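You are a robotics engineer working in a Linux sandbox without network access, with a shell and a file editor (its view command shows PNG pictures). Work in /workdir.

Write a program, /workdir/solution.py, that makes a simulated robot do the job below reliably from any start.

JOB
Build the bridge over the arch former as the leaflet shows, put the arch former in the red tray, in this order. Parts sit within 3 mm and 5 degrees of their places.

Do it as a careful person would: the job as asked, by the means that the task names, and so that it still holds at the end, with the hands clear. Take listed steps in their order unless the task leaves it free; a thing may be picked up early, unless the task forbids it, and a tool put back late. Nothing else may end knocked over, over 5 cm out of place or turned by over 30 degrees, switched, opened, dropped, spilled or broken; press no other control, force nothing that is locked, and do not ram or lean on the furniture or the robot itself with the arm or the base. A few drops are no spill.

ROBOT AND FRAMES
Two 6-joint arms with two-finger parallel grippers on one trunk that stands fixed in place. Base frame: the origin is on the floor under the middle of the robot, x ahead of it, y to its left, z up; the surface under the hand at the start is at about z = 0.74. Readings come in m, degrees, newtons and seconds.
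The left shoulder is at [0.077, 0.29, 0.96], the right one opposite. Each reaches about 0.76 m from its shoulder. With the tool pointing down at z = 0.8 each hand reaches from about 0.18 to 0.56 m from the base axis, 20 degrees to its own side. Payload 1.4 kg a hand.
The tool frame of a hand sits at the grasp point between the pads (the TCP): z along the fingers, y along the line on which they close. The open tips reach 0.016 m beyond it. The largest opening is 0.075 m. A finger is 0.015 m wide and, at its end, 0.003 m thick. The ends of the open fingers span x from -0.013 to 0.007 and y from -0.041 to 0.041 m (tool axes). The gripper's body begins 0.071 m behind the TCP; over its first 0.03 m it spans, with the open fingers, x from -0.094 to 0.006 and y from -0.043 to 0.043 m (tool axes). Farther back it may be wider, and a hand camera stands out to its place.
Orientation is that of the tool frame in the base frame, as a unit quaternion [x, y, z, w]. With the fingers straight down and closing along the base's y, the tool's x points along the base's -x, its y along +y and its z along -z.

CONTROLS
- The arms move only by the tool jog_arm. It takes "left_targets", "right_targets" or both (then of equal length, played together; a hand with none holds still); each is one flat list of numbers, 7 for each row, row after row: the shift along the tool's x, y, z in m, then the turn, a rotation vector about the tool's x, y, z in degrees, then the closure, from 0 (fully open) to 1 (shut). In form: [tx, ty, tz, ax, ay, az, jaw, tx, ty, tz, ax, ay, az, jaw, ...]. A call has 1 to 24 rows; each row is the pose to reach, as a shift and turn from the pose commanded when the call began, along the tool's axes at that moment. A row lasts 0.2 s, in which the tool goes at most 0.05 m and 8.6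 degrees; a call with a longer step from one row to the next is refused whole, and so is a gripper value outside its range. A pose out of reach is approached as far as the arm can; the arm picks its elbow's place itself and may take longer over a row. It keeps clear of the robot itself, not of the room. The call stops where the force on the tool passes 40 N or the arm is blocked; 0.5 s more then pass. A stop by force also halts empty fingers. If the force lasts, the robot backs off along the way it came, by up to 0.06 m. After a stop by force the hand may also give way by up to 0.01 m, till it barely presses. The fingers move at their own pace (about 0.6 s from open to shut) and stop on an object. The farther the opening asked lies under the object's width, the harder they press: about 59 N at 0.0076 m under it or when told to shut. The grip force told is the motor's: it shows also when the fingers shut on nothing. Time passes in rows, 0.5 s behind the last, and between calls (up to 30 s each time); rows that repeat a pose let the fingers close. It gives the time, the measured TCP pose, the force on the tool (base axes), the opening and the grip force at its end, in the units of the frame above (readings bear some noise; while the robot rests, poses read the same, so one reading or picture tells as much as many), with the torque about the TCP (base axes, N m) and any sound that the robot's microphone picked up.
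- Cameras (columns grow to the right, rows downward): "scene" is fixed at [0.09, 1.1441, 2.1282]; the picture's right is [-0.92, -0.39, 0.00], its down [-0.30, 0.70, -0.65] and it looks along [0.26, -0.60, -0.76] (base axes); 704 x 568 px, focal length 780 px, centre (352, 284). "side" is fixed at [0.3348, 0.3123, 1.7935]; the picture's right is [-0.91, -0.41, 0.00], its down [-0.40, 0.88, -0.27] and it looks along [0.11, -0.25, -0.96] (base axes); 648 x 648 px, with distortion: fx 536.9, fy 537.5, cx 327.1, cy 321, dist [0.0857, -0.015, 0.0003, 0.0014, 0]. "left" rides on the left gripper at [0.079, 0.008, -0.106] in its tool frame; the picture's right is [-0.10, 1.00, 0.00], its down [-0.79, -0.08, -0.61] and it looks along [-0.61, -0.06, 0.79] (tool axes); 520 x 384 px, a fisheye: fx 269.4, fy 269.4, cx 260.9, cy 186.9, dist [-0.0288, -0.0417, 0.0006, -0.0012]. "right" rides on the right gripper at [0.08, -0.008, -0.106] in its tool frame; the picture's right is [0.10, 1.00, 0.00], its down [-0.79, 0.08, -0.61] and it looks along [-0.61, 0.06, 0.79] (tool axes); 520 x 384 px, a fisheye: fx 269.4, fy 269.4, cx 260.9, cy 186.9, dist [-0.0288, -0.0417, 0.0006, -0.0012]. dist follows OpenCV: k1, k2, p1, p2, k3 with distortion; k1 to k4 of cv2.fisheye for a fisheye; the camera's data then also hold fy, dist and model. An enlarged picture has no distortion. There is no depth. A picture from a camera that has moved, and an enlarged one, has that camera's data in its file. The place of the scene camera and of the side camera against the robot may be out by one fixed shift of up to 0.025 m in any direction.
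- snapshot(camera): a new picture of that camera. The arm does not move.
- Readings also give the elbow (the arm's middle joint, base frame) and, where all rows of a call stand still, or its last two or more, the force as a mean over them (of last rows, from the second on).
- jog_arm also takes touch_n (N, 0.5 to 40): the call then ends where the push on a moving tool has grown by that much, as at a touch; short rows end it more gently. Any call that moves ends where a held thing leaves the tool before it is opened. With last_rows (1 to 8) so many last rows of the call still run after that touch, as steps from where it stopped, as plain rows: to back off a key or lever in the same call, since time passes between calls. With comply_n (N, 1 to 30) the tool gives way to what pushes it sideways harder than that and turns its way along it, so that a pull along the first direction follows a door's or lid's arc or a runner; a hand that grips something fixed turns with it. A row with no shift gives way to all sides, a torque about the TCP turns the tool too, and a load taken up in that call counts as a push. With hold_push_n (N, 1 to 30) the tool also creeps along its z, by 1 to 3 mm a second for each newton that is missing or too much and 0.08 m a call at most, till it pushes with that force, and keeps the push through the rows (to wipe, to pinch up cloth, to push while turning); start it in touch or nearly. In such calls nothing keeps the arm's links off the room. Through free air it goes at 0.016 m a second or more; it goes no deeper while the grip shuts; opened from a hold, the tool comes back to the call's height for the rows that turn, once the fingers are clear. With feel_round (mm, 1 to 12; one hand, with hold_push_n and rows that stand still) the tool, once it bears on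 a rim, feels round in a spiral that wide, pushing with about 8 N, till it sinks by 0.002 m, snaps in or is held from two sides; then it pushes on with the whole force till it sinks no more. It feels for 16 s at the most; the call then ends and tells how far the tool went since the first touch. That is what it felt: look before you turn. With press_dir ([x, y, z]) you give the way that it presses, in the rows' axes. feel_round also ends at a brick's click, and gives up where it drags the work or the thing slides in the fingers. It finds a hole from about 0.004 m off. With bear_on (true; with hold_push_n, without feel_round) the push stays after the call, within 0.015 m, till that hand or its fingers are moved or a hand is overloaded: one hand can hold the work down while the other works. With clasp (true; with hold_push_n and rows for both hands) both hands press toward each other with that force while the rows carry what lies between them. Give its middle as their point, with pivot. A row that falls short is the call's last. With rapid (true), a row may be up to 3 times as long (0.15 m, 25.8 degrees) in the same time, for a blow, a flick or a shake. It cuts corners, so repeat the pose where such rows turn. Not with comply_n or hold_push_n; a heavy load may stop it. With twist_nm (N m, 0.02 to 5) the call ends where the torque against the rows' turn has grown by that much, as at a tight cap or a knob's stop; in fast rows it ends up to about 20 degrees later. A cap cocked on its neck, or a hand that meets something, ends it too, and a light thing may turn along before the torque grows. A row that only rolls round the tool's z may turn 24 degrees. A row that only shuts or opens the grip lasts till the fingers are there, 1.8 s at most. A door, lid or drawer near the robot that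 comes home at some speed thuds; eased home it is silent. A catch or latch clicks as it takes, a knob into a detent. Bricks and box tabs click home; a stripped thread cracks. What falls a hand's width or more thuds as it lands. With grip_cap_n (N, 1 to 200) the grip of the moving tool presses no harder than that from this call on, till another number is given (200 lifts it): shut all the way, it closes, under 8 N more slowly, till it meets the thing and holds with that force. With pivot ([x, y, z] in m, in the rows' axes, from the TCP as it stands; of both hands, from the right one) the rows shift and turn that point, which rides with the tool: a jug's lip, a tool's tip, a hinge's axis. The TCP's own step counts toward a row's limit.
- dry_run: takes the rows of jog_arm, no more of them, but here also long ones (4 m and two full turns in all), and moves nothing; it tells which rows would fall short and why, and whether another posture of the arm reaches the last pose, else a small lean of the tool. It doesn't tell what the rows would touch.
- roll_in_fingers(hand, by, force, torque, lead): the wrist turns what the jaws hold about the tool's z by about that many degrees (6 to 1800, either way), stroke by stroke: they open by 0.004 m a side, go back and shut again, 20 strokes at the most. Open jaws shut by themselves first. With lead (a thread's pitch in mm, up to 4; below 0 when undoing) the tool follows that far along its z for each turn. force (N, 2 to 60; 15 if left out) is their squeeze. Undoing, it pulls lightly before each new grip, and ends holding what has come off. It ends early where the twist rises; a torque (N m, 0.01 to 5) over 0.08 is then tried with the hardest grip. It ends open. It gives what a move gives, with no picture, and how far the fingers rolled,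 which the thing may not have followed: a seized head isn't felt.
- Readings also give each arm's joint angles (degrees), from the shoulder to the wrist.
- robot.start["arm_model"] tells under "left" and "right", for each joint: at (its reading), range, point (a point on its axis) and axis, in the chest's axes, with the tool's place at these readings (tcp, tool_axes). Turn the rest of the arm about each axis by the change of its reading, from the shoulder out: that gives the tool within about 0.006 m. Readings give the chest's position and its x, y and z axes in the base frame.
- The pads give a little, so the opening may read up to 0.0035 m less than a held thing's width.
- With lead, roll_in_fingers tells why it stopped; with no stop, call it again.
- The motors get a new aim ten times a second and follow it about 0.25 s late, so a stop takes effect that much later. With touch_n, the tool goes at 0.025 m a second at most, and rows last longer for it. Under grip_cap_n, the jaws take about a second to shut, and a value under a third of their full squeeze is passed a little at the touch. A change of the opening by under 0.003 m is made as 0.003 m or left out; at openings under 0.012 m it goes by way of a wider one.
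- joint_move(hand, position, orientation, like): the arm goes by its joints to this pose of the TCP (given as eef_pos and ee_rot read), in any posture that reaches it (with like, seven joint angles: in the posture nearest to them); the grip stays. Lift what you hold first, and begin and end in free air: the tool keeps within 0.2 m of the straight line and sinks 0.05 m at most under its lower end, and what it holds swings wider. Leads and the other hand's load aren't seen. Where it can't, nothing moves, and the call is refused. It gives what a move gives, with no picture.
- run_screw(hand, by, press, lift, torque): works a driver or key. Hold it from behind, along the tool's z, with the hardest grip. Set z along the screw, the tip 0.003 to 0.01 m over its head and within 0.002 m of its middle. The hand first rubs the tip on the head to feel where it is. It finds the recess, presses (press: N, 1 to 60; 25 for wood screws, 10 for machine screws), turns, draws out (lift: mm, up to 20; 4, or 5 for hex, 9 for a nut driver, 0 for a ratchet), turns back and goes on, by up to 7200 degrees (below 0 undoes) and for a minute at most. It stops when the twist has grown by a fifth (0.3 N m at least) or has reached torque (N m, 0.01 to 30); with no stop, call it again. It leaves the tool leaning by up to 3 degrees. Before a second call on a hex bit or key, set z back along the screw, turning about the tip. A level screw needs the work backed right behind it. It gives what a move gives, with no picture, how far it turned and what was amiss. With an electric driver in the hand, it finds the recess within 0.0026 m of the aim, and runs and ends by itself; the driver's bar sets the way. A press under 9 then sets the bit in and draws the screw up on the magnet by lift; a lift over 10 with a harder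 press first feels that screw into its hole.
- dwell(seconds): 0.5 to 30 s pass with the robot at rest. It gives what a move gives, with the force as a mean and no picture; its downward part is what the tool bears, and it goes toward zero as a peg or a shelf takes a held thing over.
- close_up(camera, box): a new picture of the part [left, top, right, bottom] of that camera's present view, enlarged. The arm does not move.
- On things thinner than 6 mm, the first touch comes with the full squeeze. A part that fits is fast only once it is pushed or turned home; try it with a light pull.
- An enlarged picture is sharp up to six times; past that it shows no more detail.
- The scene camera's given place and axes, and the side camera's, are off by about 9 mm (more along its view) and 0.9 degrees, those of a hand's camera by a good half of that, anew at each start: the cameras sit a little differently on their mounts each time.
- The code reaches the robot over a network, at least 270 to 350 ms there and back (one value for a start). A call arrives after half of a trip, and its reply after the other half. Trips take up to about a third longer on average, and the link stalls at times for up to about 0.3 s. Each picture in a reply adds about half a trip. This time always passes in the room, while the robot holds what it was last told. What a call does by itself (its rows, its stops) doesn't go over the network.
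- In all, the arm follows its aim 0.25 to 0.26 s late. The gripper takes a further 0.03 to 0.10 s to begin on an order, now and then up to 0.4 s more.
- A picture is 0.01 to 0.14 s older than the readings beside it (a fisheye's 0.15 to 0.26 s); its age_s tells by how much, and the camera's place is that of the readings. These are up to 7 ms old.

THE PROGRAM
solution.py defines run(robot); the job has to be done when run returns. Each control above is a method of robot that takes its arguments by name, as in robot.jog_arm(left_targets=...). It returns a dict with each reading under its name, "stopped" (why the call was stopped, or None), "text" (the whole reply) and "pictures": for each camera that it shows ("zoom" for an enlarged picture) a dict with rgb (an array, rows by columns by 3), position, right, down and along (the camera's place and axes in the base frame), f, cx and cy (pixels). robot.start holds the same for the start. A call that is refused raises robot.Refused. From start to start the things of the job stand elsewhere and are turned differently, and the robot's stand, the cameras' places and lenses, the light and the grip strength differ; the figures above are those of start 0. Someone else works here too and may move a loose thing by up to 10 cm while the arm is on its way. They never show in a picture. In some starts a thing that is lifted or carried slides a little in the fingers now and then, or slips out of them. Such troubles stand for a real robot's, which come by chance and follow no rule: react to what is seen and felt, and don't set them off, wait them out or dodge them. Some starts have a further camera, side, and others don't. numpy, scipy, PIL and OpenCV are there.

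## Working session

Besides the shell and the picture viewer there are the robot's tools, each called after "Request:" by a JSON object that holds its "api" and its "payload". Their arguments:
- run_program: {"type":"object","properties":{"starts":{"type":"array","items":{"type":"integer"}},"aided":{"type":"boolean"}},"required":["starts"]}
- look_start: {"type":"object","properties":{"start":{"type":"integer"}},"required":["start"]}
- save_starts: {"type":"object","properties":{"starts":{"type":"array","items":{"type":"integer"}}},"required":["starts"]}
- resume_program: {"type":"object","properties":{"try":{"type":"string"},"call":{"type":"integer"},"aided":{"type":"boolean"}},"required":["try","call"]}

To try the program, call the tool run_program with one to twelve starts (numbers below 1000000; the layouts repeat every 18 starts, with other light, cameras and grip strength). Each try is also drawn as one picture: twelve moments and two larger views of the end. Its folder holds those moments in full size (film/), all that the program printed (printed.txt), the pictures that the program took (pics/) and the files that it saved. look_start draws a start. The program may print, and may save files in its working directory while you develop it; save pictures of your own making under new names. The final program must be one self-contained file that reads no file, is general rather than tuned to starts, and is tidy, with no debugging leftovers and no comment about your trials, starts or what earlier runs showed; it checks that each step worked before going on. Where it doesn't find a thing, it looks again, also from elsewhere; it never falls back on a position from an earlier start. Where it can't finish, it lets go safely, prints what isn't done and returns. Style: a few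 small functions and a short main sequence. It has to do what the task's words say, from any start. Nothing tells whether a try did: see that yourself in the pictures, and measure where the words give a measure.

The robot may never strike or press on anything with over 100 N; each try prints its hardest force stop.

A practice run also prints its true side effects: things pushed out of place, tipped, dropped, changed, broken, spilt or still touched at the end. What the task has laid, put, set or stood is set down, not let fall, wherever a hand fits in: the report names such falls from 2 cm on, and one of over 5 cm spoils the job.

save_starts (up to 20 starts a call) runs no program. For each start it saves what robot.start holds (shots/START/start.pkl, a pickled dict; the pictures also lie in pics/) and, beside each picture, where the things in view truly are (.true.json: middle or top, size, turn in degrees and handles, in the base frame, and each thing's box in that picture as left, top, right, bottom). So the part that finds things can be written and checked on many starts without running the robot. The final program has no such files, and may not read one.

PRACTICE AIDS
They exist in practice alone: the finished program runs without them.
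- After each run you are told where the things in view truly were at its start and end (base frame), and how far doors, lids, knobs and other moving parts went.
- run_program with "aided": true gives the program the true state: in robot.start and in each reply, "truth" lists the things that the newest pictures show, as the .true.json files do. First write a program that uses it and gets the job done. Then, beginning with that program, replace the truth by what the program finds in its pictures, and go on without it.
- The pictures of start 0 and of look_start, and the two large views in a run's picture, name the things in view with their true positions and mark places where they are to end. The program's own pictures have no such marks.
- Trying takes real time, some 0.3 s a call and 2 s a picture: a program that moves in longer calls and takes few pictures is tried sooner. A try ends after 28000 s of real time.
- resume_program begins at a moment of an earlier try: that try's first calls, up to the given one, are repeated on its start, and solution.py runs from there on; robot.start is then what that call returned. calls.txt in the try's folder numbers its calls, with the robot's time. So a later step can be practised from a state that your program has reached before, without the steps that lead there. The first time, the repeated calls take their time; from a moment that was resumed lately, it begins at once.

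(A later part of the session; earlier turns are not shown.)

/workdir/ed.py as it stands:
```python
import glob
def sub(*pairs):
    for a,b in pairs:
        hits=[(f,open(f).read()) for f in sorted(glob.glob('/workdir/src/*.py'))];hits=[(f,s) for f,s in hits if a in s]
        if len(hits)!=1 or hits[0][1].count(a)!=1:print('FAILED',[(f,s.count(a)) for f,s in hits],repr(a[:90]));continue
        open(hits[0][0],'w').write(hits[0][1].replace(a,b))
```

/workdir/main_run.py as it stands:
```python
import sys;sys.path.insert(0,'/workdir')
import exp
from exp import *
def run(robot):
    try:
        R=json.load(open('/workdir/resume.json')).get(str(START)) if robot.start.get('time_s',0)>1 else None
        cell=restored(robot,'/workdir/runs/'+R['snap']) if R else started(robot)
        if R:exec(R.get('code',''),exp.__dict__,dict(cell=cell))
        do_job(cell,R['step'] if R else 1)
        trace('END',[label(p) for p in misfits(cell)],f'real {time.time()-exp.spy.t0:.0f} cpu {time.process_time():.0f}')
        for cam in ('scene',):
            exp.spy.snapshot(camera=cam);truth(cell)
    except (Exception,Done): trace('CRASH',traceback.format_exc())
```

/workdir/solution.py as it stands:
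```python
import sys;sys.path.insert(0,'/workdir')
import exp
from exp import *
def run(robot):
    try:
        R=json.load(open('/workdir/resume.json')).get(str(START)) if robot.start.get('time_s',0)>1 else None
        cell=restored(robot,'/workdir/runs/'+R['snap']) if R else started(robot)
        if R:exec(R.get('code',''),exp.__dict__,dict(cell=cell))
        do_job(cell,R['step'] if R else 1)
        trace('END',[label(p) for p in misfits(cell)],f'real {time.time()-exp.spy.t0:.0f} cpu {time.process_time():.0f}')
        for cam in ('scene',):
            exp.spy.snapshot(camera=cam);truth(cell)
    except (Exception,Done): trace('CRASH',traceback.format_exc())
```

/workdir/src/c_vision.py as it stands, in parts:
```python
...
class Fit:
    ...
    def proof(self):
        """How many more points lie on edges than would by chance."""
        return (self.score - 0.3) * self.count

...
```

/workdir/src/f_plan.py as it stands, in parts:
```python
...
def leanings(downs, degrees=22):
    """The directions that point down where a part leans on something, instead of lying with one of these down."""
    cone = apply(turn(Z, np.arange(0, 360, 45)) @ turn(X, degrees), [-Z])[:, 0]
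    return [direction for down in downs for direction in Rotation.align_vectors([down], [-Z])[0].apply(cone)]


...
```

View /tmp/s.png

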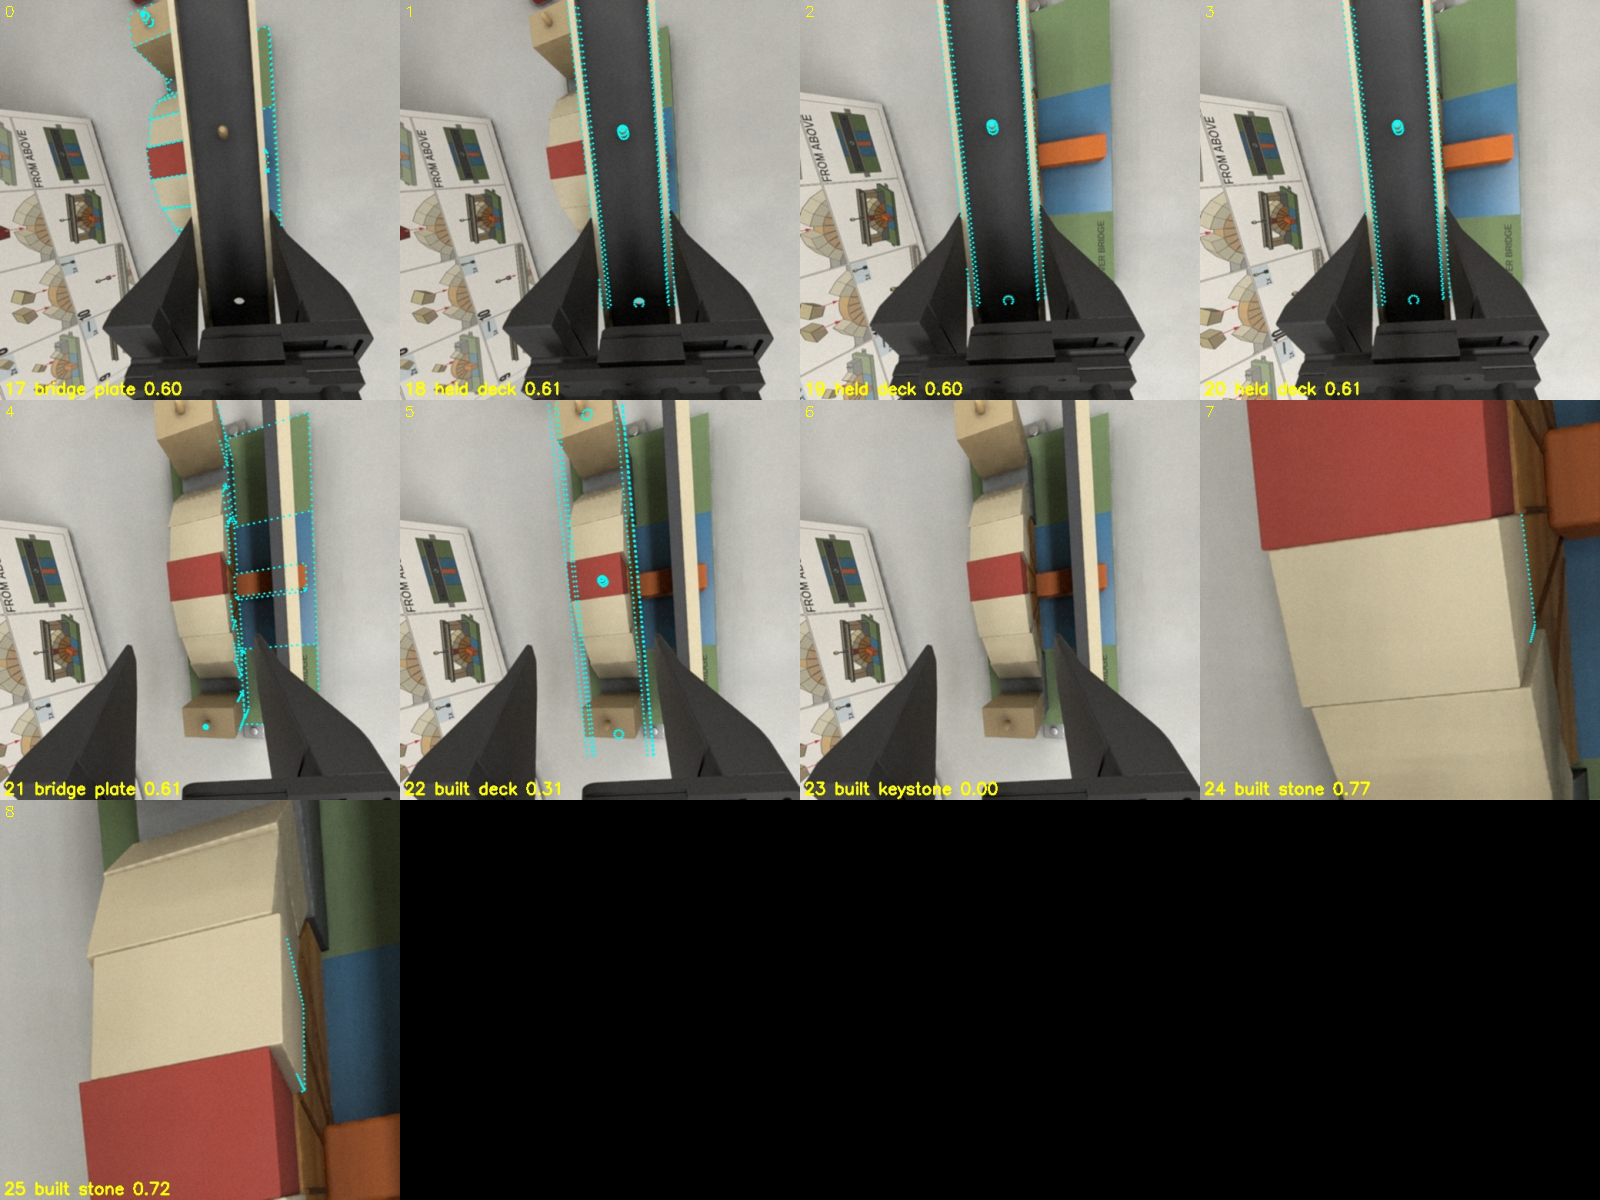

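```bash
cd /workdir && for d in runs/02[5-9]_* runs/03[0-6]_*; do [ -f $d/log.txt ] && awk -v d=${d:5} '/MOVE/{on=($4=="deck" && /last=True/); if(on){match($0,/tilt.*lean [ud][0-9]+/); s=$3" "substr($0,RSTART,RLENGTH)}} on&&/end miss/{sub(/.*end miss/,""); e=$0; getline x; print d,s,e} on&&/(SITS|LOST) deck/{on=0}' $d/log.txt; done | tr -s ' ' | cut -c1-130
```

```text
025_start109 left tilt 0 lean u6 [ 0.01 -1.23 3.83 -0.37 0.11 0.03] 2.8
025_start110 right tilt 0 lean d0 [ 0.13 -1.46 2.41 -0.16 -0.29 -0.03] 0.9
025_start111 left tilt 0 lean u12 [-0.61 -1.48 3.51 -0.2 -0.08 0.12] 2.0
025_start111 left tilt 0 lean u12 [-0.99 -2.2 6.6 1.38 -0.21 -0.34] 8.1
025_start111 left tilt 0 lean u12 [-0.45 -4.16 10.4 -0.42 -0.15 -0.23] 9.5
025_start111 left tilt 0 lean u12 [ 0.58 -3.12 10.58 -0.36 -0.12 -0.23] 9.5
025_start111 left tilt 0 lean u12 [-2.93 -3.36 10.56 -0.33 -0.19 -0.31] 9.4
025_start111 left tilt 0 lean u12 [-0.26 0.4 4.07 -0.03 -0.08 -0.02] 2.2
025_start114 left tilt 16 lean u34 [-0.18 -0.93 5.55 -0.07 0.69 -0.02] 4.1
025_start114 left tilt 16 lean u34 [ 0.73 -0.26 5.86 -0.16 0.51 0.15] 4.5
025_start114 left tilt 16 lean u34 [ 0.76 -1.23 5.87 -0.17 0.25 -0.18] 4.4
025_start114 left tilt 16 lean u34 [-1.24 -0.4 5.34 -0.11 -0.04 0.04] 3.6
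025_start116 right tilt 2 lean u24 [-1.17 1.65 4.36 0.36 0.88 0.25] 3.6
025_start117 left tilt 0 lean d12 [-0.4 -0.67 3.08 0.18 -0.39 -0.04] 1.7
025_start117 left tilt 0 lean d12 [-0.12 -0.12 2.47 0.18 -0.89 0.22] 1.3
025_start119 right tilt 2 lean u30 [-0.86 2.58 4.52 0.58 0.85 0.03] 4.3
025_start119 right tilt 2 lean u30 [-0.72 1.99 5.13 0.49 0.49 0.2 ] 4.5
025_start119 right tilt 2 lean u30 [ 2.05 5.65 12.67 0.82 -0.17 0.21] 12.8
025_start119 right tilt 2 lean u30 [-2.57 2.11 5.58 0.25 0.17 0.01] 4.3
025_start119 right tilt 2 lean u30 [-1.45 3.99 5.6 0.28 0.29 0.2 ] 4.4
025_start119 right tilt 2 lean u30 [-0.73 -0.06 5.85 0.4 0.08 0.07] 4.9
025_start119 right tilt 2 lean u30 [ 0.01 4.43 9.51 -1.54 -0.23 0.87] 11.4
025_start119 right tilt 2 lean u30 [-1.58 1.62 6.3 0.37 -0.21 -0.69] 5.3
025_start119 right tilt 2 lean u30 [-0.74 2.1 4.03 0.45 0.52 0.04] 3.4
032_start121 right tilt 4 lean u30 [ 0.82 2.21 4.12 0.33 -0.85 0.4 ] 3.3
032_start122 right tilt 4 lean u30 [ 0.07 3.43 5.69 0.42 -0.99 0.13] 5.1
032_start123 left tilt 6 lean u19 [-0.35 -2.12 2.3 -0.44 -0.01 0. ] 1.4
032_start124 left tilt 0 lean u6 [ 0.33 -0.43 2.24 0.17 0.2 -0.29] 0.8
032_start126 right tilt 2 lean u36 [-0.78 3.24 8.71 0.9 0.32 0.2 ] 9.1
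032_start126 right tilt 2 lean u36 [-0.14 3.15 9.21 1.29 0.18 0.29] 10.5
032_start126 right tilt 2 lean u36 [ 2.57 0.41 1.35 0.22 -0.14 0.07] -0.1
032_start128 right tilt 0 lean d0 [-1.4 0.89 8.22 0.24 -0.18 0.24] 6.9
032_start128 right tilt 0 lean d0 [-0.12 -0.27 1.92 -0.19 -0.15 0.08] 0.4
032_start131 left tilt 14 lean u38 [-14.49 -0.24 6.08 -0.57 -1.06 -0.29] 5.9
032_start132 left tilt 16 lean u34 [-1.43 -2.44 4.54 -0.1 0.36 -0.14] 3.0
032_start133 left tilt 14 lean u33 [ 0.77 -1.67 3.49 -0.57 -0.66 -0.3 ] 3.1
032_start135 left tilt 0 lean d12 [ 0.27 1.09 2.85 0.06 -0.66 -0.09] 1.3
033_start137 right tilt 0 lean u36 [-0.74 1.47 2.18 0.54 0.23 0.1 ] 1.6
033_start140 right tilt 2 lean u36 [0.15 1.45 1.87 0.25 0.07 0.01] 0.5
033_start148 left tilt 0 lean u18 [ 0.69 0.34 2.09 -0.08 -0.18 0.04] 0.4
033_start149 left tilt 14 lean u38 [-1.25 -1.47 3.63 -0.5 0. 0.16] 2.9
033_start150 left tilt 14 lean u33 [-1.03 -0.9 3.45 -0.28 -0. -0.14] 2.1
033_start151 left tilt 14 lean u33 [ 0.35 -0.29 3.13 -0.21 0.29 0. ] 1.8
033_start152 right tilt 2 lean u24 [-1.55 1.99 2.01 0.31 0.08 0.13] 0.8
033_start154 left tilt 0 lean u18 [ 0. -2.72 1.71 -0.14 -0.06 0.05] 0.1
033_start156 right tilt 0 lean d36 [-0.03 1.68 2.8 0.08 0.03 -0. ] 1.0
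033_start161 left tilt 0 lean u18 [-0.7 -0.29 2.32 -0.23 0.08 -0.08] 0.9
035_start204 left tilt 14 lean u33 [ 0.45 -1.95 2.06 -0.16 -0.12 0.08] 0.5
035_start221 left tilt 14 lean u38 [-0.02 0.65 3.63 -0.23 0.25 -0.23] 2.3
035_start223 left tilt 12 lean u38 [ 0.38 -1.51 2.91 0.17 0.14 0.23] 1.4
035_start224 right tilt 2 lean u24 [0.62 1.97 2.16 0.54 0.1 0.02] 1.5
035_start225 right tilt 0 lean d18 [ 1.25 -0.75 2.56 -0.31 -0.13 -0.24] 1.4
036_start222 left tilt 14 lean u33 [ 0.67 -3.49 5.66 -0.45 -0.15 -0.2 ] 4.8
```

```bash
cd /workdir; for d in runs/032_start122 runs/032_start126 runs/032_start13[123] runs/033_start1[45][0149] runs/035_* runs/036_*; do [ -f $d/log.txt ] && awk -v d=${d:5} '/MOVE/{on=($4=="deck" && /last=True/); if(on){match($0,/tilt.*lean [ud][0-9]+/); print d,$3,substr($0,RSTART,RLENGTH)}} on&&/hover|settle|lag|end miss|SITS deck/{sub(/^\[[0-9]*\]/,"");printf "%s;",$0; if(/end miss|SITS/)print ""} on&&/(SITS|LOST) deck/{on=0}' $d/log.txt; done | tr -s ' ' | cut -c1-260
```

```text
032_start122 right tilt 4 lean u30
 hover miss [-0.51 2.03 0.22 -0.64 -0.61 0.07]; settle [ 0.23 0.22 -0.46]; lag [-0.01 2.33 5.24 0.85 -0.26 0.18]; end miss [ 0.07 3.43 5.69 0.42 -0.99 0.13] 5.1;
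 SITS deck12 None 0.33 493;
032_start126 right tilt 2 lean u36
 hover miss [ 1.19 -1.91 0.15 -0.54 -0.88 0.07]; settle [ 1.46 -0.92 -0.94]; settle [ 1.36 -0.42 0.16]; settle [-0.94 0.58 -1.14]; lag [-0.89 2.99 7.08 1.02 0.09 0.22]; end miss [-0.78 3.24 8.71 0.9 0.32 0.2 ] 9.1;
 hover miss [-0.66 1.48 3.08 0.03 0.01 0.12]; settle [-1.91 0.53 -1. ]; settle [-0.51 0.33 1.5 ]; settle [-0.71 0.43 0.2 ]; lag [-0.17 3.14 7.32 1.44 -0.05 0.31]; end miss [-0.14 3.15 9.21 1.29 0.18 0.29] 10.5;
 hover miss [ 1.6 0.14 -0.8 0. -0.13 0.05]; settle [-0.42 -0.2 -0.95]; lag [ 0.33 0.61 0.88 0.41 -0.28 0.18]; end miss [ 2.57 0.41 1.35 0.22 -0.14 0.07] -0.1;
 SITS deck12 [ 0.08 -0.34 -0.4 -0.08 1.87 -0.06] 0.75 570;
032_start131 left tilt 14 lean u38
032_start131 left tilt 14 lean u38
 hover miss [ 1.95 0.27 1.76 0.31 -5.36 -0.1 ]; settle [ 0.47 0.57 -1.09]; settle [-1.33 0.37 -1.99]; settle [ 0.97 -0.73 2.11]; lag [-0.33 -1.54 6.13 -0.36 0.08 -0.21]; end miss [-14.49 -0.24 6.08 -0.57 -1.06 -0.29] 5.9;
 SITS deck12 None 0.34 730;
032_start132 left tilt 16 lean u34
 hover miss [-0.03 0.21 -0.79 0.43 0.53 0.21]; settle [-0.59 0.5 -2.83]; settle [ 1.21 -0.6 0.37]; settle [-1.29 -0.3 -1.53]; lag [-1.31 -1.75 4.99 -0.73 -0.03 -0.33]; end miss [-1.43 -2.44 4.54 -0.1 0.36 -0.14] 3.0;
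 SITS deck12 [-0.09 -0.53 -0.03 0.04 -0.06 0.19] 0.76 628;
032_start133 left tilt 14 lean u33
032_start133 left tilt 14 lean u33
032_start133 left tilt 14 lean u33
032_start133 left tilt 14 lean u33
 hover miss [ 2.09 0.88 1.4 0.12 -1.08 0.16]; settle [-0.72 0.94 -0.7 ]; settle [-1.02 0.74 -0.6 ]; settle [ 0.38 -0.36 1.6 ]; lag [ 0.74 -1.43 3.26 -0.29 -0.01 -0.19]; end miss [ 0.77 -1.67 3.49 -0.57 -0.66 -0.3 ] 3.1;
 SITS deck12 [-0.96 -2.96 -1.64 0.52 0.4 -0.02] 0.69 564;
033_start140 right tilt 2 lean u36
 hover miss [-0.06 -0.27 -1.69 -0.3 -0.13 -0.07]; settle [-0.17 -0.19 -1.11]; lag [-0.29 0.96 1.19 0.34 0.09 0.04]; end miss [0.15 1.45 1.87 0.25 0.07 0.01] 0.5;
 SITS deck12 [-0.55 0.68 -0.03 0.09 0.26 -0.19] 0.71 548;
033_start149 left tilt 14 lean u38
 hover miss [-3.21 0.53 -1.54 0.49 -0.44 0.09]; settle [-1.85 0.69 -4.02]; settle [ 0.75 -0.21 1.28]; settle [ 0.85 -0.21 1.28]; lag [ 0. -0.74 3.09 -0.42 -0.09 0.08]; end miss [-1.25 -1.47 3.63 -0.5 0. 0.16] 2.9;
 SITS deck12 [ 1.16 0.09 -2.58 -0.12 -3.27 0.31] 0.82 742;
033_start150 left tilt 14 lean u33
 hover miss [ 1.44 1.43 -0.52 0.63 -0.05 0.48]; settle [-0.68 0.7 -3.41]; settle [ 0.12 -0.4 -0.31]; lag [-0.4 -0.64 3.12 -0.33 0.01 -0.12]; end miss [-1.03 -0.9 3.45 -0.28 -0. -0.14] 2.1;
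 SITS deck12 [-1.1 -1.12 3.16 -1.98 -1.68 -0.37] 0.75 663;
033_start151 left tilt 14 lean u33
 hover miss [ 2.12 2.17 0.1 0.5 -0.12 -0.03]; settle [-1.77 0.95 -3.12]; settle [1.33 0.55 1.68]; settle [-0.67 0.15 -0.72]; lag [ 0.28 -0.51 2.45 -0.21 0.07 0.07]; end miss [ 0.35 -0.29 3.13 -0.21 0.29 0. ] 1.8;
 SITS deck12 [ 0.39 0.04 -0.06 0.06 -0.23 -0.18] 0.72 623;
033_start154 left tilt 0 lean u18
 hover miss [-0.21 -0.61 -0.05 0.25 0.08 0.16]; settle [ 0.26 -0.04 0.24]; lag [ 0.38 -1.52 1.67 -0.17 -0.15 -0.09]; end miss [ 0. -2.72 1.71 -0.14 -0.06 0.05] 0.1;
 SITS deck12 [ 2.29 -1.58 1.11 -0.48 -8.72 0.12] 0.76 541;
035_start204 left tilt 14 lean u33
 hover miss [ 2.43 0.13 0.12 0.64 -0.19 0.34]; settle [-1.25 0.88 -3.18]; settle [ 0.05 0.08 -1.08]; lag [ 0.27 -0.85 1.42 -0.19 0. 0.02]; end miss [ 0.45 -1.95 2.06 -0.16 -0.12 0.08] 0.5;
 SITS deck12 [-0.1 -0.35 -0.17 -0.07 -0.06 0.02] 0.77 737;
035_start221 left tilt 14 lean u38
 hover miss [ 1.66 1.54 -0.79 0.37 0.3 -0.1 ]; settle [-0.42 1.26 -2.78]; settle [-0.82 -1.04 -0.98]; settle [ 1.38 -0.24 1.82]; lag [ 1.6 0.05 3.32 -0.06 -0.02 -0.22]; end miss [-0.02 0.65 3.63 -0.23 0.25 -0.23] 2.3;
 SITS deck12 [ 0.46 0.3 0.12 0.09 -0.1 -0.08] 0.75 736;
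035_start223 left tilt 12 lean u38
 hover miss [ 1.3 0.1 -0.07 0.47 -0.48 0.11]; settle [-1.25 0.45 -2.6 ]; settle [ 0.15 -0.05 1. ]; lag [ 0.41 -0.62 2.61 -0. 0.26 0.03]; end miss [ 0.38 -1.51 2.91 0.17 0.14 0.23] 1.4;
 SITS deck12 [ 0.37 0.16 -0. -0.05 -0.25 0.18] 0.73 727;
035_start224 right tilt 2 lean u24
 hover miss [-0.12 0.43 0.79 -0.12 -0.12 -0.03]; settle [0.84 0.67 0.45]; settle [-0.96 -0.83 -2.65]; settle [ 0.64 -0.23 2.45]; lag [ 0.17 1.14 1.94 0.5 0.2 -0.03]; end miss [0.62 1.97 2.16 0.54 0.1 0.02] 1.5;
 SITS deck12 [ 0.33 0.1 -0.54 -0.02 0.07 -0.31] 0.72 492;
035_start225 right tilt 0 lean d18
 hover miss [ 0.5 -1.48 0.44 -0.74 -0.24 -0.14]; settle [-0.66 -0.5 -0.98]; settle [0.14 0.3 0.42]; lag [-0. -0.81 2.98 -0.01 0.01 -0.26]; end miss [ 1.25 -0.75 2.56 -0.31 -0.13 -0.24] 1.4;
 SITS deck12 [ 4.89 -4.31 8.1 -0.61 0.84 -0.01] 0.68 743;
036_start222 left tilt 14 lean u33
 hover miss [ 0.73 -1.3 -0.45 0.5 0.13 0.1 ]; settle [-1.03 0.33 -3.24]; settle [0.37 0.23 0.66]; lag [ 0.63 -1.62 4.87 -0.32 -0.18 -0.21]; end miss [ 0.67 -3.49 5.66 -0.45 -0.15 -0.2 ] 4.8;
 SITS deck12 None 0.31 745;
```

```bash
cd /workdir && cat runs/03[2356]_*/log.txt | awk '/MOVE/{k=$4} /end miss/{print k,$NF}' | grep -v stone | sort -k1,1 -k2,2n | awk '{a[$1]=a[$1]" "$2} END{for(k in a)print k,a[k]}'
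```

```text
pier  -1.0 -0.9 -0.9 -0.8 -0.7 -0.6 -0.5 -0.4 -0.3 -0.3 -0.3 -0.3 -0.2 -0.2 -0.1 -0.0 -0.0 0.0 0.0 0.0 0.1 0.1 0.1 0.1 0.1 0.1 0.2 0.2 0.2 0.2 0.3 0.3 0.4 0.4 0.4 0.5 0.7 0.8 0.8 0.8 0.8 0.9 1.0 1.0 1.1 1.3 1.3 1.7 1.8 2.0 2.0 2.6 6.1 8.8 9.2 9.3 9.5
abutment  -1.0 -0.5 -0.4 -0.2 0.0 0.1 0.1 0.2 0.4 0.4 0.4 0.6 0.6 0.7 0.8 0.8 0.8 0.8 1.0 1.0 1.1 1.1 1.2 1.2 1.2 1.3 1.3 1.4 1.4 1.4 1.4 1.5 1.6 1.6 1.6 1.8 1.8 1.8 1.9 1.9 1.9 2.0 2.0 2.1 2.3 2.3 2.3 2.3 2.4 2.4 2.7 2.7 7.0
deck  -0.1 0.1 0.4 0.4 0.5 0.5 0.8 0.8 0.9 1.0 1.3 1.4 1.4 1.4 1.5 1.6 1.8 2.1 2.3 2.9 3.0 3.1 3.3 4.8 5.1 5.9 6.9 9.1 10.5
former  -0.1 0.2 0.7 0.8 1.0 1.0 1.1 1.3 1.4 1.5 1.5 1.5 1.5 1.5 1.6 1.6 1.7 1.7 1.8 1.9 2.0 2.1 2.1 2.2 2.2 2.3 2.4
lamp  -1.3 -1.0 -0.8 -0.8 -0.6 -0.6 -0.5 -0.5 -0.4 -0.4 -0.2 -0.2 -0.2 -0.1 0.0 0.1 0.2 0.2 0.7 0.7 1.0 1.1 2.2 3.1 9.1 10.4
```

```bash
cd /workdir && cat > /tmp/e.py <<'E'
from ed import sub
sub(('''    """Brings the held part home; where it stays proud, it is tried again a little to the side."""''',
'''    """Brings the held part home; where it stays proud, it is tried again a little to the side.

    If it stays equally proud on all sides, the height is more likely misjudged, so each try allows a little more.
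    """'''),
('''    for x, y, yaw in SEARCH:
''','''    for count, (x, y, yaw) in enumerate(SEARCH):
'''),
('proud < (6 if part.kind == "deck" else 4))','proud < 3.5 + count / 4)'))
E
PYTHONPATH=. python3 /tmp/e.py
echo '{}' > resume.json; cp main_run.py solution.py; export OMP_NUM_THREADS=1 OPENBLAS_NUM_THREADS=1; timeout 300 python3 mock.py 6 2>&1 | tail -3 | cut -c1-200; python3 -c "print([(s,s%18) for s in (239,240,241,242,245,247,248,249,236,243)])"
```

```text
The bridge stands and the former lies in the tray.
calls 403 pics 133 rows 2871 cpu 50.279664 True
rss 165
[(239, 5), (240, 6), (241, 7), (242, 8), (245, 11), (247, 13), (248, 14), (249, 15), (236, 2), (243, 9)]
```

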